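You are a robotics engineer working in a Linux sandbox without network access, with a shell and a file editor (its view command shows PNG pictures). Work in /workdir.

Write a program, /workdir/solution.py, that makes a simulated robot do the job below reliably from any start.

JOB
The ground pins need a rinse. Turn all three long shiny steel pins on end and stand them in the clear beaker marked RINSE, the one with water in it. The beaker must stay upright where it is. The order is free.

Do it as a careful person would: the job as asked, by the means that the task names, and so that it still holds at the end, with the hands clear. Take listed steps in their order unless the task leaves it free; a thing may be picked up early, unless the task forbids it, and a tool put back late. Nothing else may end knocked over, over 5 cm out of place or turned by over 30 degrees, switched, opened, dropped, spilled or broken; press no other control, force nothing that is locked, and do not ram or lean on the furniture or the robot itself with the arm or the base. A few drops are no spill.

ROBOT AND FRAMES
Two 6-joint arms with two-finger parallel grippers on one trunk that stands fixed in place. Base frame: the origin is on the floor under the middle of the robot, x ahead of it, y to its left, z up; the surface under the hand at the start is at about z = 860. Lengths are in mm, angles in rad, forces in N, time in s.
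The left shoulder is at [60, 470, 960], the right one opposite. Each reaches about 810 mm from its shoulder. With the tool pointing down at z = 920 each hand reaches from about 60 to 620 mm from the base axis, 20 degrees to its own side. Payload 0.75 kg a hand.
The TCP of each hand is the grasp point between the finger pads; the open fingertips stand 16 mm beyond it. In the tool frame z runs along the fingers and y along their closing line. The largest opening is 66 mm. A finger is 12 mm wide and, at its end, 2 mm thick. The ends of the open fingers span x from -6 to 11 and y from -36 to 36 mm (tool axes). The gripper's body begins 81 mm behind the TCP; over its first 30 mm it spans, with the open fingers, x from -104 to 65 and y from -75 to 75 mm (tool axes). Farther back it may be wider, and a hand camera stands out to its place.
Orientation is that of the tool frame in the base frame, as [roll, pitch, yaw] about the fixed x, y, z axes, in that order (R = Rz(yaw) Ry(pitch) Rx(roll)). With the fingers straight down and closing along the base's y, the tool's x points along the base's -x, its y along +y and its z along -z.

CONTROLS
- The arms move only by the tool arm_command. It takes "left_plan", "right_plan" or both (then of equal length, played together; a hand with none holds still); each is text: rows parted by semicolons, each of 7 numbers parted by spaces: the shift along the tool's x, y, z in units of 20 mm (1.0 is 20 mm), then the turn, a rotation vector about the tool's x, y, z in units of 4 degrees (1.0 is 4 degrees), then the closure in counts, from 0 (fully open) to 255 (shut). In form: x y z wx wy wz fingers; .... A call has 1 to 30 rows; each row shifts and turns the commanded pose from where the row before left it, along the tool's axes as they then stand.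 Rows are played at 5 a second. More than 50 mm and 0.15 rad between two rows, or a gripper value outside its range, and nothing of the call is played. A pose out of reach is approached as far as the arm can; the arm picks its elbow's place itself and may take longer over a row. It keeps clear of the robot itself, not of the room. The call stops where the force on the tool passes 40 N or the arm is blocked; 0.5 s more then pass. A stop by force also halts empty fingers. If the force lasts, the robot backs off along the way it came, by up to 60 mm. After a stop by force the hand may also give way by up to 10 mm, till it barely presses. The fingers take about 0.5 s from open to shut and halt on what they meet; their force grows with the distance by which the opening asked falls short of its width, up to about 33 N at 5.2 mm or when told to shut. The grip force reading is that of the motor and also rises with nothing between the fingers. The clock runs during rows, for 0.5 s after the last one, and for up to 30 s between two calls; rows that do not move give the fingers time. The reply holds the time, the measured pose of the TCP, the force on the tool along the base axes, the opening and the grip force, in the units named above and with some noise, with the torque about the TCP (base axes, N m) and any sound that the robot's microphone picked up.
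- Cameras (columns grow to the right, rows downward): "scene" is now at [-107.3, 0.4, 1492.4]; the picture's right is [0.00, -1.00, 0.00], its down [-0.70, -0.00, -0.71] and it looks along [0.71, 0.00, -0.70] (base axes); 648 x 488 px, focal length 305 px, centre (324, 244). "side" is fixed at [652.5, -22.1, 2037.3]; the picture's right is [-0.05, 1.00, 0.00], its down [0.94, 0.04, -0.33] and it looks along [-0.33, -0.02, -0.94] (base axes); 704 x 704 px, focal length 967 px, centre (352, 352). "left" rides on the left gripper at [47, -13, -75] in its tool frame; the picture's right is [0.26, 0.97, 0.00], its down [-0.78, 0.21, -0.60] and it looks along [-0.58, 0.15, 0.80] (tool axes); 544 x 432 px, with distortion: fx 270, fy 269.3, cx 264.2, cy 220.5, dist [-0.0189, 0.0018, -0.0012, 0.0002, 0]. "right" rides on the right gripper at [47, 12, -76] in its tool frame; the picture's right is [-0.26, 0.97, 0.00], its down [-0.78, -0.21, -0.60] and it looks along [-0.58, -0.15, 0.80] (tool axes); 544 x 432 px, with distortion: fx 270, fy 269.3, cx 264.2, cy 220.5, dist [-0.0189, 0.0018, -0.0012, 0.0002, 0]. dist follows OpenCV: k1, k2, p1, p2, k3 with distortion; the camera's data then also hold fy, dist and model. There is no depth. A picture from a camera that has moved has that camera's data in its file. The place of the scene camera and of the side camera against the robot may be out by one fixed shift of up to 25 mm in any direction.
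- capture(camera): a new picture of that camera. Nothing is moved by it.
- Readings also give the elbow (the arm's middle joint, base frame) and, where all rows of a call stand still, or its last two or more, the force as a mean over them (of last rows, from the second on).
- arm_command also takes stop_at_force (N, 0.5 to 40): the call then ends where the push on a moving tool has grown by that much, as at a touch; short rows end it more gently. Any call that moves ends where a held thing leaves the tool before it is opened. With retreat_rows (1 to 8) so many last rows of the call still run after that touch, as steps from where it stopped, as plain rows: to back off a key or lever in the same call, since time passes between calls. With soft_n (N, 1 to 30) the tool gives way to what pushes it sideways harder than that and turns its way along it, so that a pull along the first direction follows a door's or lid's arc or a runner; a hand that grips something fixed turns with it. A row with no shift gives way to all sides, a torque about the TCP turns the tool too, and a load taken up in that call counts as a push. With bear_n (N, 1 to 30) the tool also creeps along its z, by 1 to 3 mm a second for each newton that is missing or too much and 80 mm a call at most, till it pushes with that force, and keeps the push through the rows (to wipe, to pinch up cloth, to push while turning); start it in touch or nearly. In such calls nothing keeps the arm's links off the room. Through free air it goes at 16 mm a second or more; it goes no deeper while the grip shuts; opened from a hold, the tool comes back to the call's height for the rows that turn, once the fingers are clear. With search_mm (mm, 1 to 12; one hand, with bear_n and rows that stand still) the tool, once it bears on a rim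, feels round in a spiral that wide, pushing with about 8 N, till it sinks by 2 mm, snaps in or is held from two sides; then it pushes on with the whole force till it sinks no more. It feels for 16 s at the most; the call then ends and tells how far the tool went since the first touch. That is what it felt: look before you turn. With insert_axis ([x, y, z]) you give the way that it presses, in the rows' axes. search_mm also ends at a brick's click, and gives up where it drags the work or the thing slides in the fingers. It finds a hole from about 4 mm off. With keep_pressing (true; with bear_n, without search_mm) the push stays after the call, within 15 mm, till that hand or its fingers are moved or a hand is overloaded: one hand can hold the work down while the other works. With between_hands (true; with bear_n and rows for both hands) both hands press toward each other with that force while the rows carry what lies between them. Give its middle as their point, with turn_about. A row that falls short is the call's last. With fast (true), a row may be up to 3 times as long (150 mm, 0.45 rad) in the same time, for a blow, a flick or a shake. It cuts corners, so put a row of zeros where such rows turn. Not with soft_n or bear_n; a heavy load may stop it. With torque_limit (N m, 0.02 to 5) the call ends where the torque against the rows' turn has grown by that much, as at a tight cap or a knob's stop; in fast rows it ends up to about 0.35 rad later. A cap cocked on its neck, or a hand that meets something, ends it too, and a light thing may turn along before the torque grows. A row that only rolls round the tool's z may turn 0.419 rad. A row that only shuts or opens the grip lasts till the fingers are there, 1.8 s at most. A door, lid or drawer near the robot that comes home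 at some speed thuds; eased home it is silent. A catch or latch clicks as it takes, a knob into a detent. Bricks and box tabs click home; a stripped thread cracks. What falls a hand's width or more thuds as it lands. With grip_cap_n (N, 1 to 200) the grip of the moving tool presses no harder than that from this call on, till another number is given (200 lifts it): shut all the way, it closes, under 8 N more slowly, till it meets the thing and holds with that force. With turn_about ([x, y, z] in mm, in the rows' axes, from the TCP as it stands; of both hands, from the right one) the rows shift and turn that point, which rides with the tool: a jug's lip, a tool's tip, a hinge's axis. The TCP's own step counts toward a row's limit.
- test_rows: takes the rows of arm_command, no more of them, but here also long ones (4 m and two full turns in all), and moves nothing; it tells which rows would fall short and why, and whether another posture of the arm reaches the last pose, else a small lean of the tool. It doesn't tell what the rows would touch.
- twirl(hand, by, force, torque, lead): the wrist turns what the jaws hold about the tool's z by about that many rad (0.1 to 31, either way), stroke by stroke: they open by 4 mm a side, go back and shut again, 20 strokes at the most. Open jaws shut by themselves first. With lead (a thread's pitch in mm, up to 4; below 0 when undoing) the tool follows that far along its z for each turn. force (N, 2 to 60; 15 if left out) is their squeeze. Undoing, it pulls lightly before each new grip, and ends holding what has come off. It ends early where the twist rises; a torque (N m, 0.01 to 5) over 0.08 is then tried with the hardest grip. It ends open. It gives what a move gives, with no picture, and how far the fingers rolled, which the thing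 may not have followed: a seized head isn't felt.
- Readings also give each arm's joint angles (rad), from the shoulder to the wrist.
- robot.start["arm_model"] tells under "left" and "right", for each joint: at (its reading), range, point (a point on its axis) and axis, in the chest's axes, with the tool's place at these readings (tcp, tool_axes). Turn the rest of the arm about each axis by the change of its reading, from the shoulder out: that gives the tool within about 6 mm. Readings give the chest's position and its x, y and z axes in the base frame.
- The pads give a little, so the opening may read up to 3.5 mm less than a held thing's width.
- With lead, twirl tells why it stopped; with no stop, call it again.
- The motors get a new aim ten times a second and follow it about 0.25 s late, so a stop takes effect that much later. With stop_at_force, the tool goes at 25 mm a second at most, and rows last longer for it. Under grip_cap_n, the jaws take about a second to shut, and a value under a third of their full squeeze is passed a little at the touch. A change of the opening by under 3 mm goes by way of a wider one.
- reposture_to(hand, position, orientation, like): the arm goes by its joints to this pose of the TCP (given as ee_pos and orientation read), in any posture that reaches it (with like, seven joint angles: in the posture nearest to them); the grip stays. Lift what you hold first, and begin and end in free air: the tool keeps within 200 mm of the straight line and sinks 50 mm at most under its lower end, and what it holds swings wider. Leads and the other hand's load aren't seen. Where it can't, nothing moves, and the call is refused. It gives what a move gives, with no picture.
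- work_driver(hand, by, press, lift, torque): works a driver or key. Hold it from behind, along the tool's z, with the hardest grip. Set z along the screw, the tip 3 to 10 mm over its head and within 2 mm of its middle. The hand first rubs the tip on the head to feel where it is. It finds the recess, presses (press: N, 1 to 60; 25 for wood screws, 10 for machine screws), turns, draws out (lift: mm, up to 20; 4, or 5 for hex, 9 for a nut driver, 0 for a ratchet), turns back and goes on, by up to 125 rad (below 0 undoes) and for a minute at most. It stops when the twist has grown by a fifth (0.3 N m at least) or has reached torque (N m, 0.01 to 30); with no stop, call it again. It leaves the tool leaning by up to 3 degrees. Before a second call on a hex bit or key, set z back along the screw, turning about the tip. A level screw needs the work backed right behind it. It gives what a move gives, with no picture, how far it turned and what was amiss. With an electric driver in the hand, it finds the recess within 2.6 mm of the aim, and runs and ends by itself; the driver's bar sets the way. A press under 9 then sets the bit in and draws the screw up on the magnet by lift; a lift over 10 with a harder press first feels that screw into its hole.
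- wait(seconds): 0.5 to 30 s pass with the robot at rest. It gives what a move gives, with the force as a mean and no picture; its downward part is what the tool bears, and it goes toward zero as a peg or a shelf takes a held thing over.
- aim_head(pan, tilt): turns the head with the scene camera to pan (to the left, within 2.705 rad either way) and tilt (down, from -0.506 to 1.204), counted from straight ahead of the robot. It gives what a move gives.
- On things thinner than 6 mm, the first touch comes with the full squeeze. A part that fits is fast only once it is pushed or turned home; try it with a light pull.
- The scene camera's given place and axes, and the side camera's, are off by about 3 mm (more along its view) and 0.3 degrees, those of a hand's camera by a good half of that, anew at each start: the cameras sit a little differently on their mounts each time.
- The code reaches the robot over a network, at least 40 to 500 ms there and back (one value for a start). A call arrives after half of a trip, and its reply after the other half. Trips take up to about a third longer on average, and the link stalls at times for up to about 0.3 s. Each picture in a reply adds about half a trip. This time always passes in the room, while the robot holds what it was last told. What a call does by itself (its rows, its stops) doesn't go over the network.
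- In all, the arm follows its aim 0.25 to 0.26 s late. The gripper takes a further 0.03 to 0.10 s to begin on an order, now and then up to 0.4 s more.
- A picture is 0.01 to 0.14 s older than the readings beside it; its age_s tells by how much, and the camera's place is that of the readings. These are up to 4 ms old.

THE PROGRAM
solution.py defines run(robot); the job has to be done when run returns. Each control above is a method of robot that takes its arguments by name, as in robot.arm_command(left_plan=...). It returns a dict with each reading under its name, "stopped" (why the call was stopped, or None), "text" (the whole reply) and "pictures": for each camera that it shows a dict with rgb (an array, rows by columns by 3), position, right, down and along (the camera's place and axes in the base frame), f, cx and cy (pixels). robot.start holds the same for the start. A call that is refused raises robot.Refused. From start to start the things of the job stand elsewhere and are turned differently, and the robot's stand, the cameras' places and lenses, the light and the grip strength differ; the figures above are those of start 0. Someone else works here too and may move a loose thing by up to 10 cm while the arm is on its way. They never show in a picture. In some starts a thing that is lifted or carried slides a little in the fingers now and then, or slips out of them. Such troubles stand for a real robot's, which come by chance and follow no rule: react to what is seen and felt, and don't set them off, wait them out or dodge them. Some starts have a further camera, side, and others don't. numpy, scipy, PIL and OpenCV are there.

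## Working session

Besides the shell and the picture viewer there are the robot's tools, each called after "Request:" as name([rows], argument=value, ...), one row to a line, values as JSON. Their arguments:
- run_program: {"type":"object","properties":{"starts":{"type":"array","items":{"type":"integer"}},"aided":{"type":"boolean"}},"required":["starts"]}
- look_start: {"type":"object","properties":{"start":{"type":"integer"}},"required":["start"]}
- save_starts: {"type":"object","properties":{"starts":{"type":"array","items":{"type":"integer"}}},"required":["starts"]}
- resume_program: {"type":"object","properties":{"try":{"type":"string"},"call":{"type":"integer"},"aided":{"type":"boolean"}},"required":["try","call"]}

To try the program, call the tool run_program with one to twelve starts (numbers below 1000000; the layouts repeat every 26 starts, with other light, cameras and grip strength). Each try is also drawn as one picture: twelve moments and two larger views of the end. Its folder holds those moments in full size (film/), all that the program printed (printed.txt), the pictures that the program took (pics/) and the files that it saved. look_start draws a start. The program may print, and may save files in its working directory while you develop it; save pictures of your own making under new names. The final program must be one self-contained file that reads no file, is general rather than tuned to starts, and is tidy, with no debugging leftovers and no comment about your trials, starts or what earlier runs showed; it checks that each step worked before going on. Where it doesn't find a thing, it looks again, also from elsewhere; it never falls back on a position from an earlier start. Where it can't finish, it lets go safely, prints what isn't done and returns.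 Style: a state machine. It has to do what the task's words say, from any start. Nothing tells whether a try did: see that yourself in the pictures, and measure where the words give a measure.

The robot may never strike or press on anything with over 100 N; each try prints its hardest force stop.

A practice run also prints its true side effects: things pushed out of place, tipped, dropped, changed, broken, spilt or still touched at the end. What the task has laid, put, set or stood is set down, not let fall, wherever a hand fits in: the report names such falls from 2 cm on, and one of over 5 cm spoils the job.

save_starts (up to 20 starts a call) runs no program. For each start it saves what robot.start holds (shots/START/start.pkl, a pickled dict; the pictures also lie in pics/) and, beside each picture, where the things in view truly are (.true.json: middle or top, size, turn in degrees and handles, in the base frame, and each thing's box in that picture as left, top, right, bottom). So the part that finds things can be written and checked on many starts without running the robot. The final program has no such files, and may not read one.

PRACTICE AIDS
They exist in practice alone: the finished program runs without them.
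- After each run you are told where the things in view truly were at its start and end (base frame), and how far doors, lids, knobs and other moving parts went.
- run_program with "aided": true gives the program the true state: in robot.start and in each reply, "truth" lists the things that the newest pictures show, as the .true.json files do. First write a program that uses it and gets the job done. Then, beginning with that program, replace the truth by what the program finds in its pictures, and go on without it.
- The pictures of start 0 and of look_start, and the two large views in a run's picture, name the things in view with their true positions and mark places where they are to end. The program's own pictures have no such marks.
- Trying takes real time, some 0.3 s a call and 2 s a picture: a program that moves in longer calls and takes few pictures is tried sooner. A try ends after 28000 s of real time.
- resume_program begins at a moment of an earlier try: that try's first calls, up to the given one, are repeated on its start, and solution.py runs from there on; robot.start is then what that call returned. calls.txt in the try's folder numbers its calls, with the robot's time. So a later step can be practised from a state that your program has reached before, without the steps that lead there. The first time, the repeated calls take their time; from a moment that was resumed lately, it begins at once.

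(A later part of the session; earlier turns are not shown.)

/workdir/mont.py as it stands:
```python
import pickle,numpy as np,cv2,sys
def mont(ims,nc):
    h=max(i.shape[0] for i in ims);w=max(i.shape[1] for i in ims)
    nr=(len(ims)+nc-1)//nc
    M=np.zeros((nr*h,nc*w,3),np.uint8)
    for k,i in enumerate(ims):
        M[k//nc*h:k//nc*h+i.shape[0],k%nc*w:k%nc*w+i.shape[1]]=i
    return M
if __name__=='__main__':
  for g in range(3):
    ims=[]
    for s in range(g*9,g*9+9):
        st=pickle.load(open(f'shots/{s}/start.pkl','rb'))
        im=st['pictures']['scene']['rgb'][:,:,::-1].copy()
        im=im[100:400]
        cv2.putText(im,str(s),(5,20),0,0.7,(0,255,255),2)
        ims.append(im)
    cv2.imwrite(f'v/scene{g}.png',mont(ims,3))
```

```bash
cd /workdir; cat src/e_calib.py src/f_beaker.py src/g_watch.py src/h_plan.py
```

```text
# ---------------------------------------------------------------- calibration

def firm(misfit):
    """A misfit in small parts, so that the fit never drops it as an outlier."""
    return np.tile(misfit / 8, 64)


class Calibration:
    """The errors of the joint readings and camera mounts that make all pictures of the bench agree."""

    CAMERAS = ("left", "right", "scene")
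    SPREAD = np.r_[np.radians([1.5, 1.5, 1.5, 3, 2, 2] * 2), [2, 2, 2, 0.004, 0.004, 0.004] * 2,
                   [12, 12, 12, 0.005, 0.005, 0.005]]
    NOISE = 0.0022      # of a ray

    def __init__(self):
        self.errors = np.zeros(30)
        self.pin_places = []

    def offset(self, side):
        return self.errors.reshape(5, 6)[self.CAMERAS.index(side)]

    def place(self, view):
        index = self.CAMERAS.index(view.arm.side) if view.arm else 2
        view.place(self.errors.reshape(5, 6)[2 + index], self.errors.reshape(5, 6)[index])
        return view

    @staticmethod
    def _features(view):
        grey = cv2.cvtColor(view.rgb, cv2.COLOR_RGB2GRAY)
        not_robot = cv2.erode((cv2.medianBlur(grey, 15) > 70).astype("u1"), np.ones((9, 9)))
        points, codes = cv2.SIFT_create(contrastThreshold=0.012).detectAndCompute(grey, not_robot)
        if len(points) < 10:
            return None
        return view.rays([p.pt for p in points]), np.sqrt(codes / codes.sum(1, keepdims=True))

    @staticmethod
    def _skew(views, pairs, rays):
        """By what angle each pair of rays misses meeting."""
        centres, axes = np.array([v.centre for v in views])[pairs], np.array([v.axes for v in views])[pairs]
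        world = np.einsum("nki,nkij->nkj", rays, axes)
        normals = np.cross(unit(centres[:, 1] - centres[:, 0])[:, None], world)
        return (normals[:, 0] * world[:, 1]).sum(1) / np.sqrt((normals ** 2).sum((1, 2)) + 1e-6)

    def _match(self, views):
        features = [self._features(view) for view in views]
        pairs, rays = [np.zeros((0, 2), int)], [np.zeros((0, 2, 3))]
        for i, j in itertools.combinations(range(len(views)), 2):
            if features[i] is None or features[j] is None or norm(views[i].centre - views[j].centre) < 30:
                continue
            found = [(features[i][0][m.queryIdx], features[j][0][m.trainIdx])
                     for m, n in cv2.BFMatcher().knnMatch(features[i][1], features[j][1], k=2)
                     if m.distance < 0.75 * n.distance][:80]
            if len(found) >= 5:
                pairs.append(np.tile([i, j], (len(found), 1)))
                rays.append(np.array(found))
        pairs, rays = np.concatenate(pairs), np.concatenate(rays)
        likely = np.abs(self._skew(views, pairs, rays)) < 0.08
        return pairs[likely], rays[likely]

    @staticmethod
    def _landmarks(seen):
        """The pins that several of the hands' views show; seen lists (view, pin)."""
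        whole = [pin.true_to_length(view.centre) for view, pin in seen if view.arm and all(pin.ends_seen)]
        marks = []
        while whole:
            groups = [[p for p in whole if norm((p.middle - pin.middle)[:2]) < 14 and abs(p.way @ pin.way) > 0.99]
                      for pin in whole]
            group = max(groups, key=len)
            if len(group) < 3:
                break
            marks.append(Pin(np.median([p.middle for p in group], axis=0), group[len(group) // 2].way))
            whole = [p for p in whole if norm((p.middle - marks[-1].middle)[:2]) > 20]
        return marks

    @staticmethod
    def _head_shift(seen, marks):
        """The level shift of the head that lays most of the pins that it sees on the marks."""
        shifts = [mark.middle - pin.lifted(view.centre, mark.middle[2]).middle
                  for (view, pin), mark in itertools.product(seen, marks)
                  if not view.arm and abs(pin.way @ mark.way) > 0.997]
        return max((shift for shift in shifts if norm(shift) < 50), default=np.zeros(3),
                   key=lambda shift: sum(norm(shift - other) < 9 for other in shifts) - norm(shift) / 50)

    @staticmethod
    def _sightings(seen, marks, head_shift):
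        """Each sighting of a mark as (view, mark's number, rays to its ends, ends seen)."""
        sightings = []
        for (view, pin), (number, mark) in itertools.product(seen, enumerate(marks)):
            pin = pin.toward(mark.way).lifted(view.centre, mark.middle[2])
            if mark.gap(pin.ends + (0 if view.arm else head_shift)).max() < 13:
                sightings.append((view, number, unit(pin.ends - view.centre) @ view.axes.T, pin.ends_seen))
        return sightings

    def _pin_misfit(self, marks, sightings):
        """Rays against the pins' ends, across and along; and the pins' heights against the bench."""
        seers, numbers, rays, seen = zip(*sightings)
        ends = marks[:, None, :3] + heading(marks[:, 3])[:, None] * np.array([[-0.5], [0.5]]) * PIN_LENGTH
        wanted = unit(ends[list(numbers)] - np.array([view.centre for view in seers])[:, None])
        world = np.array(rays) @ np.array([view.axes for view in seers])
        normal = unit(np.cross(wanted[:, 0], wanted[:, 1]))[:, None]
        across, along = (world * normal).sum(-1), (world * np.cross(normal, wanted)).sum(-1) * seen
        heights = (marks[:, 2] - PIN_LEVEL) / 0.7
        lowest = firm(heights.min()) if len(marks) > 1 else []
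        return np.r_[across.ravel() / self.NOISE, along.ravel() / self.NOISE / 2, heights, lowest]

    def fit(self, head_view, hand_views):
        """Find the errors; tell whether the views then agree."""
        views = hand_views + [head_view]
        pairs, rays = self._match(hand_views)
        if len(pairs) < 100:
            return False

        def misfit(x, sightings=()):
            self.errors = x[:30] * self.SPREAD
            for view in views:
                self.place(view)
            pins = self._pin_misfit(x[30:].reshape(-1, 4), sightings) if sightings else []
            return np.r_[self._skew(views, pairs, rays) / self.NOISE, x[:24], firm(x[24:30]), pins]

        x = np.zeros(30)
        for scale in (8, 2):
            x = least_squares(misfit, x, loss="cauchy", f_scale=scale, max_nfev=8).x
        misfit(x)
        seen = [(view, pin) for view in views for pin in Streaks(view).pins if pin.sure or view is head_view]
        marks = self._landmarks(seen)
        head_shift = self._head_shift(seen, marks)
        sightings = self._sightings(seen, marks, head_shift)
        x[24:27] = head_view.axes @ head_shift / self.SPREAD[24:27]
        x = np.r_[x, np.ravel([[*mark.middle, bearing(mark.way)] for mark in marks])]
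        for scale in (3, 1):
            x = least_squares(misfit, x, args=(sightings,), loss="cauchy", f_scale=scale, max_nfev=10).x
        self.pin_places = list(x[30:].reshape(-1, 4)[:, :3])
        self.dbg = x[30:].reshape(-1, 4), len(sightings), np.mean(np.abs(misfit(x)[:len(pairs)]) < 2)  # DEV
        return np.mean(np.abs(misfit(x)[:len(pairs)]) < 2) > 0.35


# ---------------------------------------------------------------- finding the beaker

FLOOR, WATER, RIM = TABLE + 4, TABLE + 57, TABLE + 100
FLOOR_RADIUS = 28.0


def grid(middle, half_x, half_y, step):
    x, y = np.mgrid[-half_x:half_x + 0.01:step, -half_y:half_y + 0.01:step]
    return np.c_[x.ravel(), y.ravel(), 0 * x.ravel()] + at_height(middle, TABLE)


def outline_scores(view, places):
    """How much darker the picture is just inside than just outside the lower half of a beaker at each place.

    The columns are for its foot and its two sides, each from -1 to 1; hidden parts count zero.
    """
    grey = np.log(cv2.GaussianBlur(cv2.cvtColor(view.rgb, cv2.COLOR_RGB2GRAY).astype("f4"), (0, 0), 0.6) + 15)
    clear, toward = cv2.erode((~view.shade()).astype("u1"), np.ones((5, 5))), view.centre - places
    wall = np.linspace(10, 55, 7)
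    tangent = np.degrees(np.arccos(36 / np.maximum(norm(toward[:, :2]), 37)))[:, None] + 0 * wall
    angles = bearing(toward.T)[:, None] + np.hstack([np.linspace(-65, 65, 7) + 0 * tangent, tangent, -tangent])
    heights = np.r_[np.full(7, 4.5), wall, wall]
    radius = np.where(heights > 5, 34 + 0.072 * heights, 33.5)
    gap = np.maximum(2.0, 1.2 * norm(toward) / view.lens[0, 0])[:, None]
    values, valid = [], True
    for side in (-1, 1):
        points = places[:, None] + heading(angles) * (radius + side * gap)[..., None] + np.outer(heights, UP)
        value, inside = view.sample(grey, points)
        values.append(value)
        valid = valid & inside & (view.sample(clear, points)[0] > 0)
    return (np.tanh((values[1] - values[0]) / 0.3) * valid).reshape(-1, 3, 7).mean(-1)


def beaker_scores(views, places):
    parts = np.mean([outline_scores(view, places) for view in views], axis=0)
    return (parts.mean(1) + parts.min(1)) / 2


def locate_beaker(views, guess, within):
    """The foot of the beaker near the guess, and how clearly it shows."""
    for half, step in ((within, 2.5), (3, 0.5)):
        places = grid(guess, half, half, step)
        scores = beaker_scores(views, places)
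        guess = places[scores.argmax()]
    return guess, scores.max()


def water_tint(view, foot):
    """How much bluer than elsewhere the picture is where the water's surface would be."""
    disc = at_height(foot, WATER) + np.linspace(10, 33, 6)[:, None, None] * heading(np.arange(0, 360, 15))
    smooth = cv2.GaussianBlur(view.rgb.astype("f4"), (0, 0), 1.0)
    well_exposed = (smooth.max(-1) < 245) & ~view.shade()
    red, green, blue = np.moveaxis(np.log(smooth + 15), -1, 0)
    tint = (green + blue) / 2 - red
    return np.percentile(view.sample((tint - np.median(tint[well_exposed])) * well_exposed, disc)[0], 80)


# ---------------------------------------------------------------- watching a pin on end

class Change:
    """What differs between two pictures from one place."""

    def __init__(self, before, after):
        self.view = after
        old, new = (np.log(cv2.GaussianBlur(view.rgb.astype("f4"), (0, 0), 0.6) + 25) for view in (before, after))
        new -= np.median(new - old, axis=(0, 1))
        shift = cv2.phaseCorrelate(old.mean(-1), new.mean(-1))[0]
        old = cv2.warpAffine(old, np.c_[np.eye(2), shift], old.shape[1::-1], borderMode=cv2.BORDER_REPLICATE)
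        near = cv2.getStructuringElement(cv2.MORPH_CROSS, (3, 3))
        beyond = np.maximum(new - cv2.dilate(old, near), cv2.erode(old, near) - new)
        self.image = np.clip(beyond.max(-1), 0, 0.15)

    def streak(self, lines):
        """For lines given as rows of points: how much more the picture has changed on them than beside them."""
        aside = unit(np.cross(lines[:, -1:] - lines[:, :1], lines - self.view.centre))
        values = [self.view.sample(self.image, lines + k * aside)[0] for k in (-1.5, 1.5, -7, 7)]
        return (values[0] + values[1] - values[2] - values[3]) / 2

    def held_pin(self, held, pose):
        """The held pin as it now sits in the fingers, and how clearly it shows."""
        grip = held.point((FINGERTIP - held.middle) @ held.way)
        angles, shifts = np.mgrid[-0.8:0.8:0.008, -9:9.1:1.0].reshape(2, -1)
        across = np.cross(held.way, [0, 1, 0])
        ways = np.outer(np.cos(angles), held.way) + np.outer(np.sin(angles), across)
        along = np.arange(20, 175, 1.0)
        lines = pose[0] + (grip + shifts[:, None, None] * across + along[:, None] * ways[:, None]) @ pose[1].T
        streaks = self.streak(lines)
        scores = streaks[:, along < 105].mean(1)
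        best = scores.argmax()
        reach = along[np.cumsum(np.minimum(streaks[best] / (scores[best] + 1e-6), 0.8) - 0.35).argmax()] - 2
        return Pin(grip + shifts[best] * across + (reach - PIN_LENGTH / 2) * ways[best], ways[best]), scores[best]

    def new_pin_in(self, beaker):
        """How clearly a pin shows that stands in the beaker, leaning any way, and was not there before."""
        feet = [place for place in grid(beaker, 28, 28, 4) if norm(place - beaker) <= FLOOR_RADIUS]
        tops = at_height(beaker, RIM) + np.r_[[[0, 0, 0]], 18 * heading(np.arange(0, 360, 10)),
                                              35 * heading(np.arange(0, 360, 5))]
        feet, tops = map(np.array, zip(*itertools.product(feet, tops)))
        lines = feet[:, None] + unit(tops - feet)[:, None] * np.arange(75, 146, 2.5)[:, None]
        return self.streak(lines).mean(1).max()


# ---------------------------------------------------------------- planning

FINGERTIP = np.array([11.0, 0.0, 16.0])     # in the tool's frame: the corner that meets the bench
STUB = 20.0                                 # of the pin behind the fingertips
SLANTS = (20, 27, 34, 41, 48)               # degrees off vertical at which the hand may pinch
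SPARE = 20.0                                # of an arm's reach that plans leave unused
AWKWARD, RELAY = 4.0, 1.5                   # costs: of a pick that is worth bettering, of passing a pin on


def shifted(pose, shift):
    return pose[0] + shift, pose[1]


def backed(pose, distance):
    return shifted(pose, -distance * pose[1][:, 2])


def in_tool(pin, pose):
    """The pin in the tool's frame, squeezed into the plane between the fingers."""
    flat = np.array([1, 0, 1])
    return Pin((pin.middle - pose[0]) @ pose[1] * flat, unit(pin.way @ pose[1] * flat))


def in_room(held, pose):
    return Pin(pose[0] + pose[1] @ held.middle, pose[1] @ held.way)


def pinch_pose(pin, slant):
    """Fingertips on the bench astride the pin's first end, the tool slant degrees off vertical along it."""
    axes = tool_axes(bearing(pin.way), 90 - slant)
    return pin.point(STUB - PIN_LENGTH / 2) - PIN_RADIUS * UP - axes @ FINGERTIP, axes


def upright_pose(held, tip, azimuth, lean):
    """The held pin on end with its tip there, its top leaning away from the hand by lean degrees."""
    slant = np.degrees(np.arctan2(held.way[2], -held.way[0]))
    axes = tool_axes(azimuth, slant + lean, 180)
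    return tip - axes @ held.ends[1], axes


def gazing_pose(arm, target, azimuth, pitch, roll, distance):
    """The tool pointing at a target from well above the bench, as steeply as it can up to pitch; or None."""
    for pitch in range(pitch, 24, -4):
        axes = tool_axes(azimuth, pitch, roll)
        pose = backed((target, axes), max(distance, (target[2] - TABLE - 175) / axes[2, 2]))
        if arm.solve(pose, SPARE) is not None:
            return pose
    return None


def lifted_pose(arm, pinch):
    """High enough above the pinch to turn the wrist over; None if that is out of reach."""
    for drawn, tilt in itertools.product((0, 40, 80), (10, 20, 30)):
        position = pinch[0] + 150 * UP + drawn * unit(at_height(arm.shoulder - pinch[0], 0))
        pose = position, pinch[1] @ ry(-np.radians(tilt))
        if arm.solve(pose, SPARE) is not None:
            return pose
    return None


@dataclass
class Insertion:
    """Poses with the pin on end: short of the beaker, over its mouth and on its floor."""
    cost: float
    short: tuple
    mouth: tuple
    floor: tuple


def strain(arm, *poses):
    """The cost of working near full stretch, where the joints' friction makes the arm jerk."""
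    return max(max(norm(arm.wrist(pose)) for pose in poses) - 548, 0) / 12


def plan_insertion(arm, held, beaker, lane=0.0):
    """The best way for this arm to lower the held pin into the beaker; None if there is none."""
    slant = np.degrees(np.arctan2(held.way[2], -held.way[0]))
    options = []
    for turned, lean in itertools.product(range(5, 50, 5), (14, 10, 6, -6, -10, -14, -18)):
        azimuth = -arm.sign * turned
        ahead, aside = heading(azimuth), heading(azimuth + 90) * lane
        floor = upright_pose(held, at_height(beaker + aside - lean * ahead, FLOOR), azimuth, lean)
        for entry in range(min(lean, 2), lean - 21, -4) if slant + lean >= 24 else ():
            mouth = upright_pose(held, at_height(beaker + aside - 4 * ahead, RIM + 38), azimuth, entry)
            cost = abs(turned - 20) / 12 + (14 - lean) / 10 + (min(lean, 2) - entry) / 16 + strain(arm, mouth, floor)
            cost += 4 * (lean < 0)      # it would cross the pins that stand there
            options.append(Insertion(cost, shifted(mouth, -85 * ahead), mouth, floor))
    for plan in sorted(options, key=lambda plan: plan.cost):
        poses = plan.short, plan.mouth, shifted(plan.floor, -10 * UP)
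        if all(arm.solve(pose, SPARE) is not None for pose in poses) and arm.line(*poses[1:], 20, SPARE):
            return plan
    return None


@dataclass
class Pick:
    """How a pin is pinched. With a spot, it is only laid down there for the other arm."""
    cost: float
    arm: Arm
    pin: Pin
    slant: float
    spot: Pin = None

    @property
    def pinch(self):
        return pinch_pose(self.pin, self.slant)


def clears_beaker(pose, beaker, occupied):
    """Whether the hand in that pose is clear of the beaker and of the pins that lean out of it."""
    tips = np.array([[x, y, 16] for x in (-6, 11) for y in (-12, 12)])
    roots = np.array([[x, y, -62] for x in (-30, 30) for y in (-40, 40)])
    rail = [[x, y, -81] for x in (-32, 0, 32) for y in (-75, -38, 38, 75)]
    mounts = [[x, y, -81] for x in (-104, -68, 65) for y in (-25, 0, 25)]
    points = pose[0] + np.vstack([*np.linspace(tips, roots, 4), rail, mounts]) @ pose[1].T - beaker
    height, radius = points[:, 2], norm(points[:, :2])
    glass = (height < 108) & (radius < 38 + 0.09 * height)
    return not np.any(glass | occupied & (height > 90) & (height < 155) & (radius < 62))


def pinches(arms, pins, beaker, occupied):
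    """Every way to pinch one of the pins."""
    picks = []
    for arm, lying, sense, slant in itertools.product(arms, pins, (1, -1), SLANTS):
        pin = Pin(lying.middle, sense * lying.way)
        pinch = pinch_pose(pin, slant)
        way_in = pinch, shifted(pinch, 22 * UP), backed(pinch, 45)
        if abs(bearing(pin.way)) < 100 and all(clears_beaker(pose, beaker, occupied) for pose in way_in) \
                and arm.line(backed(pinch, 110), pinch, 30, SPARE + 5) and lifted_pose(arm, pinch):
            cost = strain(arm, pinch) + abs(slant - 27) / 14 + max(abs(bearing(pin.way)) - 45, 0) / 30
            cost += 2 * any(other.gap(pinch[0]) < 18 for other in pins if other is not lying)
            picks.append(Pick(cost, arm, pin, slant))
    return picks


def plan_pick(arms, pins, beaker, occupied, free_spots, misses):
    """The best pick: one from which the beaker can be reached, or one that passes a pin on; or None.

    Misses are picks that have failed; other ways are then preferred.
    """
    sample = Pin(np.zeros(3), heading(0))
    onward = {(arm, slant): plan_insertion(arm, in_tool(sample, pinch_pose(sample, slant)), beaker)
              for arm, slant in itertools.product(arms, SLANTS)}

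    def direct(picks):
        return [replace(p, cost=p.cost + onward[p.arm, p.slant].cost) for p in picks if onward[p.arm, p.slant]]

    def least(picks):
        return min((pick.cost for pick in picks), default=np.inf)

    possible = pinches(arms, pins, beaker, occupied)
    picks = direct(possible)
    for spot in free_spots if possible and least(picks) > AWKWARD else ():
        there = pinches(arms, [spot], beaker, occupied)
        rest = RELAY + least(direct(there))
        picks += [replace(p, spot=q.pin, cost=p.cost + q.cost + rest) for p, q in itertools.product(possible, there)
                  if (p.arm, p.slant) == (q.arm, q.slant) and rest < np.inf]
    return min(picks, default=None, key=lambda pick: pick.cost + 2 * sum(
        miss.arm is pick.arm and norm(miss.pinch[0] - pick.pinch[0]) < 25 for miss in misses))
```

```bash
cd /workdir; cat dev/lib.py dev/v4.py dev/t48.py dev/t40.py dev/t35.py dev/tail.py build.py dev/o.sh dev/c.py
```

```text
import sys,pickle,json,glob,time,os
sys.path.insert(0,'/workdir')
os.environ['OMP_NUM_THREADS']='1'
for f in sorted(glob.glob('/workdir/src/*.py')): exec(compile(open(f).read(),f,'exec'))
from mont import mont
def dbg(*a):pass
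cv2.setNumThreads(1)
np.set_printoptions(precision=2,suppress=True,linewidth=190)
class Fake: start=pickle.load(open('/workdir/shots/0/start.pkl','rb'))
def tpins(T): return [Pin(np.array(t['centre'],float),heading((t['yaw']+90)%180-90.)) for t in T if t['name']=='steel pin']
def tbeaker(T):
    t=[t for t in T if t['name']=='plastic beaker'][0];return at_height(np.array(t['centre'])+heading(t['yaw']+139)*9,860),t['yaw']
def load(run):
    L=pickle.load(open(run+'/log.pkl','rb'));A={h:Arm(Fake,h) for h in SIDES};V=[]
    for l in L:
        a=A.get(l['cam'])
        if a:a.q=l['q']
        v=View(l['pic'],a);v.tag=l['tag'];v.cam=l['cam'];v.truth=l['truth'];V.append(v)
    return A,V,L[0]['start']
TOURS=sorted(glob.glob('/workdir/runs/008_*'))
def loadcal(run):
    A,V,T=load(run);x=pickle.load(open(run+'/cal.pkl','rb'))
    for v in V:
        k={'left':0,'right':1,'scene':2}[v.cam];v.place(x[12+6*k:18+6*k],x[6*k:6*k+6])
    for k,a in enumerate(A.values()):a.offset=x[6*k:6*k+6]
    return A,V,T
def crop(v,X,half=85,n=200,ov=None):
    a=unit(X-v.centre);r=unit(np.cross(a,UP));d=np.cross(a,r);g=np.linspace(-half,half,n)
    im=v.sample(v.rgb,X+g[None,:,None]*r+g[:,None,None]*d)[0][:,:,::-1].copy()
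    for P,col in ov or []:
        Q=P-v.centre;Q=v.centre+Q*(norm(X-v.centre)/(Q@a))[:,None]-X
        for u in (np.c_[Q@r,Q@d]/half+1)/2*(n-1):cv2.circle(im,tuple(np.round(u).astype(int)),0,col,-1)
    return im
def rings(B,L=((860,31),(912,34),(960,40))): return [(at_height(B,z)+r*heading(np.arange(0,360,15.)),(0,255,0)) for z,r in L]
def loadrun(run):
    run='/workdir/runs/'+run;L=pickle.load(open(run+'/log.pkl','rb'));A={h:Arm(Fake,h) for h in SIDES};V=[];C=Calibration();C.errors=pickle.load(open(run+'/cal.pkl','rb'))
    for h,a in A.items():a.offset=C.offset(h)
    for l in L:
        a=A.get(l['cam'])
        if a:a.q=l['q']
        v=C.place(View(l['pic'],a));v.tag=l['tag'];v.cam=l['cam'];v.truth=l['truth'];v.l=l;V.append(v)
    return A,V,L[0]['start']

def loadpics(run,calrun):
    """Views of a try without a log; joint angles from the camera's place, errors from another try on that start."""
    A,V0,T=loadrun(calrun);C=Calibration();C.errors=pickle.load(open('/workdir/runs/%s/cal.pkl'%calrun,'rb'));V={}
    mount={}
    for v in V0:
        if v.arm:p,R=v.arm.forward(v.q);mount[v.cam]=(R.T@(v.read[0]-p),v.read[1]@R)
    for f in sorted(glob.glob('/workdir/runs/%s/pics/*.png'%run)):
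        n,cam=os.path.basename(f)[:-4].split('_')
        if cam=='side' or n=='000':continue
        j=json.load(open(f[:-4]+'.json'));j['rgb']=cv2.imread(f)[:,:,::-1];a=A.get(cam)
        if a:
            ax=np.array([j['right'],j['down'],j['along']]);R=Rotation.from_matrix(ax.T@mount[cam][1]).as_matrix()
            a.q=a.solve((np.array(j['position'])-R@mount[cam][0],R))+a.offset
        v=C.place(View(j,a));v.cam=cam;V[int(n)]=v
    return A,V,T
import sys;sys.path.insert(0,'/workdir')
from mont import *
ims=[]
sc=float(sys.argv[1]);nc=int(sys.argv[2])
for a in sys.argv[3:]:
    r,ks=a.split(':');L=pickle.load(open('runs/'+r+'/log.pkl','rb'))
    for k in ks.split(','):
        l=L[int(k)];m=l['pic']['rgb'][:432,:,::-1];m=m[:,52:596] if m.shape[1]>600 else m
        m=cv2.resize(m,None,fx=sc,fy=sc,interpolation=cv2.INTER_AREA);cv2.putText(m,k+l['cam'][0]+' '+str(l['tag']),(5,15),0,0.5,(0,255,255),1);ims.append(m)
cv2.imwrite('v/a.png',mont(ims,nc))
from lib import *
ims=[]
for spec in sys.argv[1:]:
    run,idx,xy=spec.split(':');A,V,T=loadrun(run);X=np.array([*map(float,xy.split(',')),863])
    for i in map(int,idx.split(',')):
        v=V[i];S=Streaks(v);im=v.rgb[:432,:544,::-1].copy() if v.arm else v.rgb[56:,52:596,::-1].copy()
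        for p,level,shine,cl,sg,gr in getattr(S,'feat',[]):
            if p.gap(X)<30:
                print(run[4:],i,v.cam,v.tag,p.middle,round(bearing(p.way)),round(p.length),p.ends_seen,p.sure,'%.2f %.2f c%.2f %.2f g%.2f'%(level,shine,*cl,gr),int(sg))
                for u in v.project(p.ends):cv2.circle(im,tuple((u-(0 if v.arm else np.array([52,56]))).astype(int)),7,(0,255,0),1)
        ims.append(im)
cv2.imwrite('v/a.png',mont(ims,3))
from lib import *
A,V,T=loadrun(sys.argv[1])
for i in map(int,sys.argv[2].split(',')):
    v=V[i];S=Streaks(v);print(i,v.cam,v.tag)
    for p in S.pins:print('   ',p.middle,round(bearing(p.way)),round(p.length),p.ends_seen,p.sure)
    if i==int(sys.argv[2].split(',')[0]):
        im=np.hstack([S.colour[::-1,::-1,::-1],]);im=im.copy();im[S.valid[::-1,::-1]==0]//=3;cv2.imwrite('v/a.png',im)
from lib import *
A,V,T=loadpics(sys.argv[1],sys.argv[2]);X=np.array([float(x) for x in sys.argv[4].split(',')]+[863]);ims=[]
for i in map(int,sys.argv[3].split(',')):
    S=Streaks(V[i])
    for pin,level,shine,cl,sg,gr in getattr(S,'feat',[]):
        if norm(pin.middle-X)<130:print(i,V[i].cam[0],pin.middle[:2].round(),round(bearing(pin.way)),round(pin.length),[int(x) for x in pin.ends_seen],'lev %.2f sh %.2f'%(level,shine),np.round(cl,2),int(sg),int(pin.sure),round(gr,2))
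    x,y=(X[:2]-S.LOW).astype(int);im=cv2.resize(S.colour[max(x-130,0):x+130,y-70:y+70][::-1,::-1,::-1],None,fx=1.5,fy=1.5)
    cv2.putText(im,str(i),(3,14),0,0.5,(255,0,0),1);ims.append(im)
while len(ims)%5:ims.append(0*ims[0])
cv2.imwrite('v/a.png',np.vstack([np.hstack(ims[i:i+5]) for i in range(0,len(ims),5)]))


# ---- DEV
import pickle
np.set_printoptions(precision=1,suppress=True,linewidth=200)
_out=[];_log=[];_cur={}
def dbg(*a):
    if not _out:_out.append(open('out.txt','w'))
    print(*[round(float(x),3) if isinstance(x,(float,np.floating)) else x for x in a],file=_out[0],flush=True)
class Proxy:
    def __init__(s,r): s.r=r;s.start=r.start;s.Refused=r.Refused;s.n=0;s.truth=r.start.get('truth');s.t=0
    def drop(s,kw):
        key=next(iter(kw));rows=kw[key].split('; ')
        if 'rng' not in _cur:_cur['rng']=np.random.default_rng(int(abs(s.start['left_ee_pos'][0]*977+s.start['right_ee_pos'][1]*131))+DROP);_cur['drops']=0
        rng=_cur['rng']
        if _cur.get('state') not in('lift','upend') or len(rows)<8 or not rows[0].endswith('255') or _cur['drops']>=4 or rng.random()>0.5:return
        _cur['drops']+=1;i=int(rng.integers(2,len(rows)-1));dbg('DROP',_cur['state'],i,len(rows))
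        tail=[r.rsplit(' ',1)[0]+' 205' for r in rows[i:i+3]]
        kw[key]='; '.join(rows[:i]+tail+rows[i+3:])
    def __getattr__(s,k):
        def f(**kw):
            if DROP and k=='arm_command' and s.drop(kw):pass
            rep=getattr(s.r,k)(**kw);s.n+=1;s.t=rep.get('t',s.t);s.truth=rep.get('truth');s.rep=rep
            if k=='arm_command':
                h='left' if 'left_plan' in kw else 'right'
                _cur.setdefault('calls',[]).append((s.n,s.t,_cur.get('state'),h,rep[h+'_joint angles'],rep[h+'_width'],rep[h+'_contact_force'],[t for t in s.truth or [] if t['name'] in('steel pin','plastic beaker')]))
                if any(True for w in('sound','heard','thud','click','left the') if w in rep['text'].split('truth')[0]):dbg('TEXT',s.n,[l[:150] for l in rep['text'].split('\n') if not l.startswith(('left_','right_','chest','head ','t:','truth'))])
            return rep
        return f
def run(robot):
    p=Proxy(robot);job=Job(p);look=job.look
    def lk(arm=None):
        v=look(arm);cam=arm.side if arm else 'scene';T=[t for t in p.truth or [] if t['name'] in('steel pin','plastic beaker')]
        _log.append(dict(cam=cam,tag=_cur.get('state'),pic=p.rep['pictures'][cam],truth=T,q=v.q,qs={a.side:a.q.copy() for a in job.arms},n=p.n,held=job.held and (job.held.middle,job.held.way),holder=job.pick and job.arm.side,beaker=job.beaker,start=p.start.get('truth')))
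        if _cur.get('state')!='calibrate':
            dbg('  pic',len(_log)-1,cam,*['(%.0f %.0f %.0f y%.0f t%.0f)'%(*t['centre'],t['yaw'],t.get('tilt',0)) for t in T if t['name']=='steel pin'])
        return v
    job.look=lk
    if SCEN:scenario(job,p)
    def wrap(name):
        f=getattr(job,name)
        def g():
            _cur['state']=name;dbg('==',name,'call',p.n,'t',p.t,job.pick and (job.arm.side,job.pick.slant,job.arm.width));return f()
        g.__name__=name;setattr(job,name,g)
    for name in('calibrate','find_beaker','survey','search','approach','close_in','grasp','lift','upend','aim','lower','release','check','put_down','recover','let_go'):
        if hasattr(job,name):wrap(name)
    try: job.run()
    finally:
        dbg('cal',np.degrees(job.calibration.errors[:12]),job.calibration.errors[24:27],getattr(job.calibration,'dbg',0))
        pickle.dump(_log,open('log.pkl','wb'));pickle.dump(job.calibration.errors,open('cal.pkl','wb'));pickle.dump(_cur.get('calls'),open('calls.pkl','wb'))
def scenario(job,p):
    if SCEN==3:
        choose=job.choose;job.choose=lambda pins,**k:choose(pins,**k) if job.searches else bool(dbg('SEEN',*[q.middle for q in pins]))
        return
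    T={t['name']:t for t in p.start['truth']};b=T['orange process board'];rng=np.random.default_rng(int(abs(p.start['left_ee_pos'][0]*977))+SCEN)
    edge=b['centre'][1]-max(b['size'][:2])/2;todo=[1];choose=job.choose;done=[]
    def ch(pins,**k):
        if not todo:return choose(pins,**k)
        pins=[q for q in pins if any(norm((q.middle-t['centre'])[:2])<20 and t['centre'][2]<866 for t in p.truth if t['name']=='steel pin')]
        if not pins:return choose(pins,**k)
        pin=max(pins,key=lambda q:q.middle[1]);t=min((t for t in p.truth if t['name']=='steel pin'),key=lambda t:norm(t['centre']-pin.middle))
        off=at_height(pin.middle-t['centre'],0);yaw=rng.choice([-1,-1,-1,-6,4]);g=rng.uniform(6,10)
        x=b['centre'][0]+rng.uniform(-40,20);spot=Pin(np.array([x,edge-g-75*abs(np.sin(np.radians(yaw+1))),863])+off,heading(float(yaw)))
        if SCEN==2:
            w=heading((t['yaw']+90)%180-90.);c=np.array(t['centre'],float);spot=Pin(c-w*(c[0]-75*w[0]-rng.uniform(196,206))/w[0]+off,w)
        here,there=(pinches(job.arms,[q],job.beaker,False) for q in(pin,spot))
        job.pick=min((replace(a,spot=c.pin,cost=a.cost+c.cost) for a in here for c in there if (a.arm,a.slant)==(c.arm,c.slant)),key=lambda a:a.cost)
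        dbg('SCEN edge',edge,'gap',g,'yaw',yaw);return True
    job.choose=ch;put=job.put_down
    def pd():
        arm=job.arm;grip=arm.grip
        if todo:arm.grip=lambda o:(grip(8),arm.glide(shifted(arm.pose,25*UP)))
        try:r=put()
        finally:arm.grip=grip
        if todo:todo.clear();job.hints=job.calibration.pin_places
        return r
    job.put_down=pd
import glob,sys
s=''.join(open(f).read() for f in sorted(glob.glob('/workdir/src/*.py')))
if sys.argv[1:]==['final']: s=''.join(l for l in s.splitlines(True) if not l.rstrip().endswith('# DEV'))
else: s+=open('/workdir/dev/tail.py').read()+'DROP=%d;SCEN=%d\n'%tuple(int(sys.argv[2]) if sys.argv[1:2]==[k] else 0 for k in('drop','scen'))
compile(s,'solution.py','exec');open('/workdir/solution.py','w').write(s)
#!/bin/bash
# dev/o.sh run from to : compact log
grep -v "^  creep" runs/$1/out.txt | sed -n "$2,$3p" | cut -c1-${4:-130}
from lib import *
run=sys.argv[1];A,V,T=loadrun(run);lo,hi=int(sys.argv[2]),int(sys.argv[3])
for n,t,st,h,q,w,f,tr in pickle.load(open('runs/'+run+'/calls.pkl','rb')):
    if lo<=n<=hi:
        a=A[h];q=np.delete(np.array(q),2)+a.offset;p,R=a.forward(q)
        P=[x for x in tr if x['name']=='steel pin'];P=min(P,key=lambda x:norm(np.array(x['centre'])-p)) if P else None
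        print(n,'%.1f'%t,st,h[0],p.round(1),'w',w,f,P and (P['centre'],P['yaw'],P.get('tilt')))
```

```bash
cd /workdir; python3 - <<'E'
import cv2,sys
sys.path.insert(0,'.')
from mont import mont
ids=['049_scene','150_scene','228_scene','230_left','232_left','236_right','239_right','242_right','285_scene','288_right','291_right','315_scene']
ims=[]
for i in ids:
    m=cv2.imread('runs/029_start117/pics/%s.png'%i)
    m=m[:432,52:596] if m.shape[1]>600 else m
    m=cv2.resize(m,None,fx=0.75,fy=0.75,interpolation=cv2.INTER_AREA);cv2.putText(m,i,(5,15),0,0.5,(0,255,255),1);ims.append(m)
cv2.imwrite('v/a.png',mont(ims,4))
E
```

```text
(no output)
```

View /workdir/v/a.png

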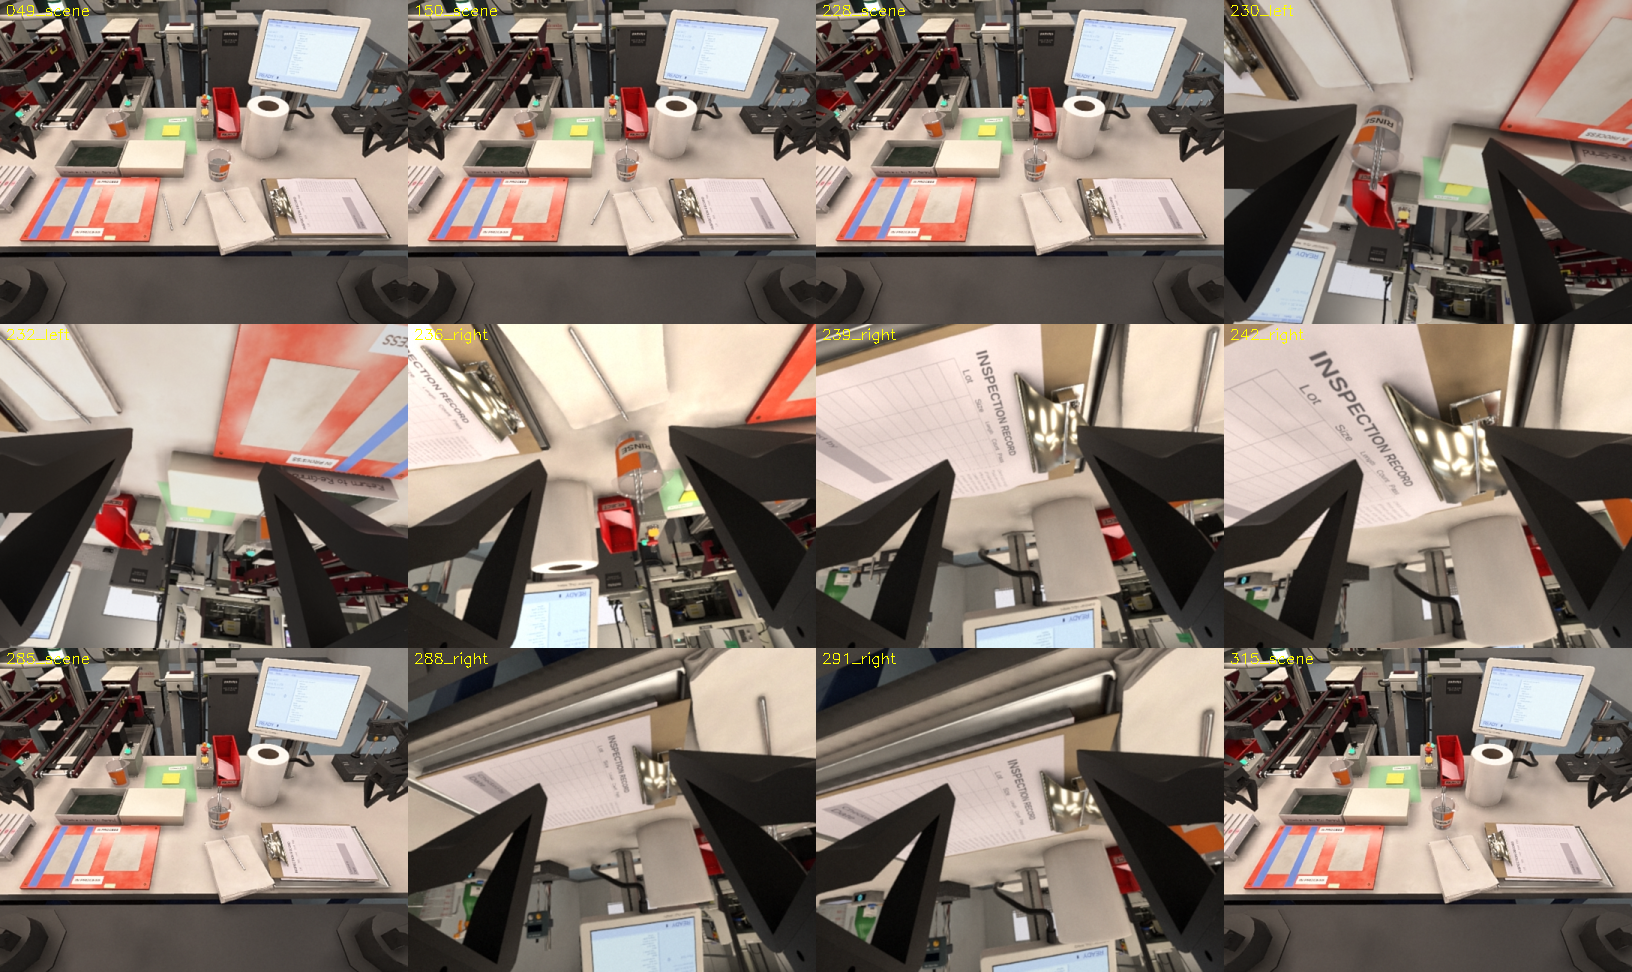

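```bash
cd /workdir; python3 build.py
```

```text
(no output)
```

Request:
run_program(starts=[117,121], aided=true)

```text
start 117: the program ran to its end; ended at 840 s after 385 calls; force stops 0; side effects: none; picture: runs/030_start117/film.png
truly, at the start (base frame, mm): steel pin middle [341.0, -104.0, 872.0], turned 24.0 degrees; steel pin middle [339.0, 30.0, 863.0], turned 159.0 degrees; steel pin middle [321.0, 113.0, 863.0], turned -163.0 degrees; folded white wipe middle [296.0, -110.0, 866.0], its own corners [[173.0, -57.0, 853.0], [174.0, -64.0, 858.0], [177.0, -64.0, 866.0], [183.0, -57.0, 872.0]], 27% lying open; plastic beaker middle [485.0, -68.0, 910.0], turned -13.0 degrees; board clip middle [337.0, -267.0, 890.0], turned to -4.7 degrees (shut -5.0, open 30.0); brown clipboard middle [337.0, -390.0, 877.0], turned -90.0 degrees; glued form pad middle [335.0, -387.0, 869.0], turned -90.0 degrees; aluminium form holder middle [333.0, -387.0, 867.0], turned -90.0 degrees; orange process board middle [339.0, 345.0, 866.0], turned -91.0 degrees; inspection form middle [337.0, -408.0, 879.0], its own corners [[228.0, -547.0, 878.0], [444.0, -548.0, 878.0], [445.0, -269.0, 878.0], [229.0, -268.0, 879.0]], 100% lying open; upturned parts tray middle [551.0, 180.0, 886.0], turned -91.0 degrees; paper wipe roll middle [646.0, -241.0, 955.0], turned -90.0 degrees; amber reset button middle [739.0, -13.0, 972.0], slid to -0.0 (shut 0.0, open 4.0)
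truly, at the end (base frame, mm): steel pin middle [489.0, -59.0, 931.0], turned -163.0 degrees; beaker top [481.0, -61.0, 864.0], turned -13.0 degrees; steel pin middle [497.0, -64.0, 930.0], turned -13.0 degrees; steel pin middle [495.0, -57.0, 929.0], turned -9.0 degrees; inspection form middle [339.0, -401.0, 878.0], its own corners [[228.0, -538.0, 878.0], [444.0, -543.0, 878.0], [451.0, -265.0, 878.0], [235.0, -259.0, 879.0]], 100% lying open; brown clipboard middle [341.0, -382.0, 877.0], turned -91.0 degrees; glued form pad middle [338.0, -384.0, 869.0], turned -91.0 degrees; orange process board middle [339.0, 345.0, 866.0], turned -91.0 degrees; aluminium form holder middle [333.0, -387.0, 867.0], turned -90.0 degrees; board clip middle [344.0, -260.0, 890.0], turned to -4.6 degrees (shut -5.0, open 30.0); green abrasive pad middle [559.0, 409.0, 880.0], its own corners [[499.0, 511.0, 881.0], [490.0, 318.0, 880.0], [613.0, 310.0, 881.0], [622.0, 502.0, 880.0]], 100% lying open; return tray middle [555.0, 415.0, 886.0], turned -91.0 degrees; foam spacer block middle [555.0, 415.0, 869.0], turned -91.0 degrees; folded white wipe middle [297.0, -109.0, 866.0], its own corners [[173.0, -56.0, 854.0], [175.0, -64.0, 859.0], [178.0, -63.0, 867.0], [185.0, -56.0, 873.0]], 27% lying open; upturned parts tray middle [551.0, 180.0, 886.0], turned -91.0 degrees; paper wipe roll middle [646.0, -241.0, 955.0], turned -90.0 degrees
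truly, parts that move: board clip turns from -5 (shut) to 30 (open) degrees: -4.7 at the start, -5 to -4.3 on the way, -4.6 at the end; amber reset button slides from 0 (shut) to 4 (open) mm: -0 at the start, -0 to -0 on the way, -0 at the end; cell stop key turns from 0 (shut) to 90 (open) degrees: 0 at the start, 0 to 0 on the way, 0 at the end; red cell stop button slides from 0 (shut) to 7 (open) mm: 0 at the start, 0 to 0 on the way, 0 at the end
close_in: the pin has moved
close_in: the pin has moved
grasp: the pin is not in the fingers
approach: no pin lies where one was expected
approach: no pin lies where one was expected
Done: all pins stand in the beaker.

start 121: the program ran to its end; ended at 942 s after 544 calls; force stops 0; side effects: none; picture: runs/030_start121/film.png
truly, at the start (base frame, mm): steel pin middle [341.0, -104.0, 872.0], turned 24.0 degrees; beaker top [506.0, -84.0, 864.0], turned 107.0 degrees; steel pin middle [371.0, 97.0, 863.0], turned -174.0 degrees; steel pin middle [378.0, 127.0, 863.0], turned 180.0 degrees; folded white wipe middle [296.0, -110.0, 866.0], its own corners [[173.0, -57.0, 853.0], [174.0, -64.0, 858.0], [177.0, -64.0, 866.0], [183.0, -57.0, 872.0]], 27% lying open; board clip middle [337.0, -267.0, 890.0], turned to -4.7 degrees (shut -5.0, open 30.0); plastic beaker middle [510.0, -76.0, 910.0], turned 107.0 degrees; orange process board middle [339.0, 345.0, 866.0], turned -91.0 degrees; brown clipboard middle [337.0, -390.0, 877.0], turned -90.0 degrees; glued form pad middle [335.0, -387.0, 869.0], turned -90.0 degrees; upturned parts tray middle [551.0, 180.0, 886.0], turned -91.0 degrees; aluminium form holder middle [333.0, -387.0, 867.0], turned -90.0 degrees; inspection form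 middle [336.0, -408.0, 879.0], its own corners [[228.0, -547.0, 878.0], [444.0, -548.0, 878.0], [445.0, -270.0, 878.0], [229.0, -268.0, 879.0]], 100% lying open; paper wipe roll middle [646.0, -241.0, 955.0], turned -90.0 degrees; green abrasive pad middle [559.0, 409.0, 880.0], its own corners [[499.0, 511.0, 881.0], [490.0, 318.0, 880.0], [613.0, 310.0, 881.0], [622.0, 502.0, 880.0]], 100% lying open; return tray middle [555.0, 415.0, 886.0], turned -91.0 degrees
truly, at the end (base frame, mm): steel pin middle [518.0, -76.0, 928.0], turned -154.0 degrees; beaker top [507.0, -84.0, 864.0], turned 107.0 degrees; steel pin middle [514.0, -69.0, 929.0], turned 25.0 degrees; steel pin middle [521.0, -92.0, 928.0], turned -61.0 degrees; inspection form middle [339.0, -409.0, 878.0], its own corners [[231.0, -549.0, 878.0], [447.0, -549.0, 878.0], [447.0, -270.0, 878.0], [231.0, -270.0, 879.0]], 100% lying open; brown clipboard middle [340.0, -391.0, 877.0], turned -90.0 degrees; glued form pad middle [336.0, -387.0, 869.0], turned -90.0 degrees; orange process board middle [339.0, 345.0, 866.0], turned -91.0 degrees; aluminium form holder middle [333.0, -387.0, 867.0], turned -90.0 degrees; board clip middle [340.0, -269.0, 890.0], turned to -4.6 degrees (shut -5.0, open 30.0); green abrasive pad middle [559.0, 409.0, 880.0], its own corners [[499.0, 511.0, 881.0], [490.0, 318.0, 880.0], [613.0, 310.0, 881.0], [622.0, 502.0, 880.0]], 100% lying open; return tray middle [555.0, 415.0, 886.0], turned -91.0 degrees; folded white wipe middle [297.0, -108.0, 866.0], its own corners [[175.0, -54.0, 853.0], [176.0, -61.0, 858.0], [179.0, -61.0, 867.0], [184.0, -57.0, 873.0]], 27% lying open; upturned parts tray middle [551.0, 180.0, 886.0], turned -91.0 degrees; paper wipe roll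 middle [646.0, -241.0, 955.0], turned -90.0 degrees
truly, parts that move: board clip turns from -5 (shut) to 30 (open) degrees: -4.7 at the start, -4.8 to -4.4 on the way, -4.6 at the end; amber reset button slides from 0 (shut) to 4 (open) mm: -0 at the start, -0 to -0 on the way, -0 at the end; cell stop key turns from 0 (shut) to 90 (open) degrees: 0 at the start, 0 to 0 on the way, 0 at the end; red cell stop button slides from 0 (shut) to 7 (open) mm: 0 at the start, 0 to 0 on the way, 0 at the end; cell start button slides from 0 (shut) to 4 (open) mm: -0 at the start, -0 to -0 on the way, -0 at the end
lift: the pin is not in the fingers
aim: the held pin does not show over the beaker
aim: the held pin does not show over the beaker
aim: the held pin does not show over the beaker
grasp: the pin is not in the fingers
lift: the right arm was stopped: stopped in row 7 (right hand): the held thing left the tool; the commanded pose is now the measured one
approach: no pin lies where one was expected
lift: the right arm was stopped: stopped in row 7 (right hand): the held thing left the tool; the commanded pose is now the measured one
Done: all pins stand in the beaker.
```

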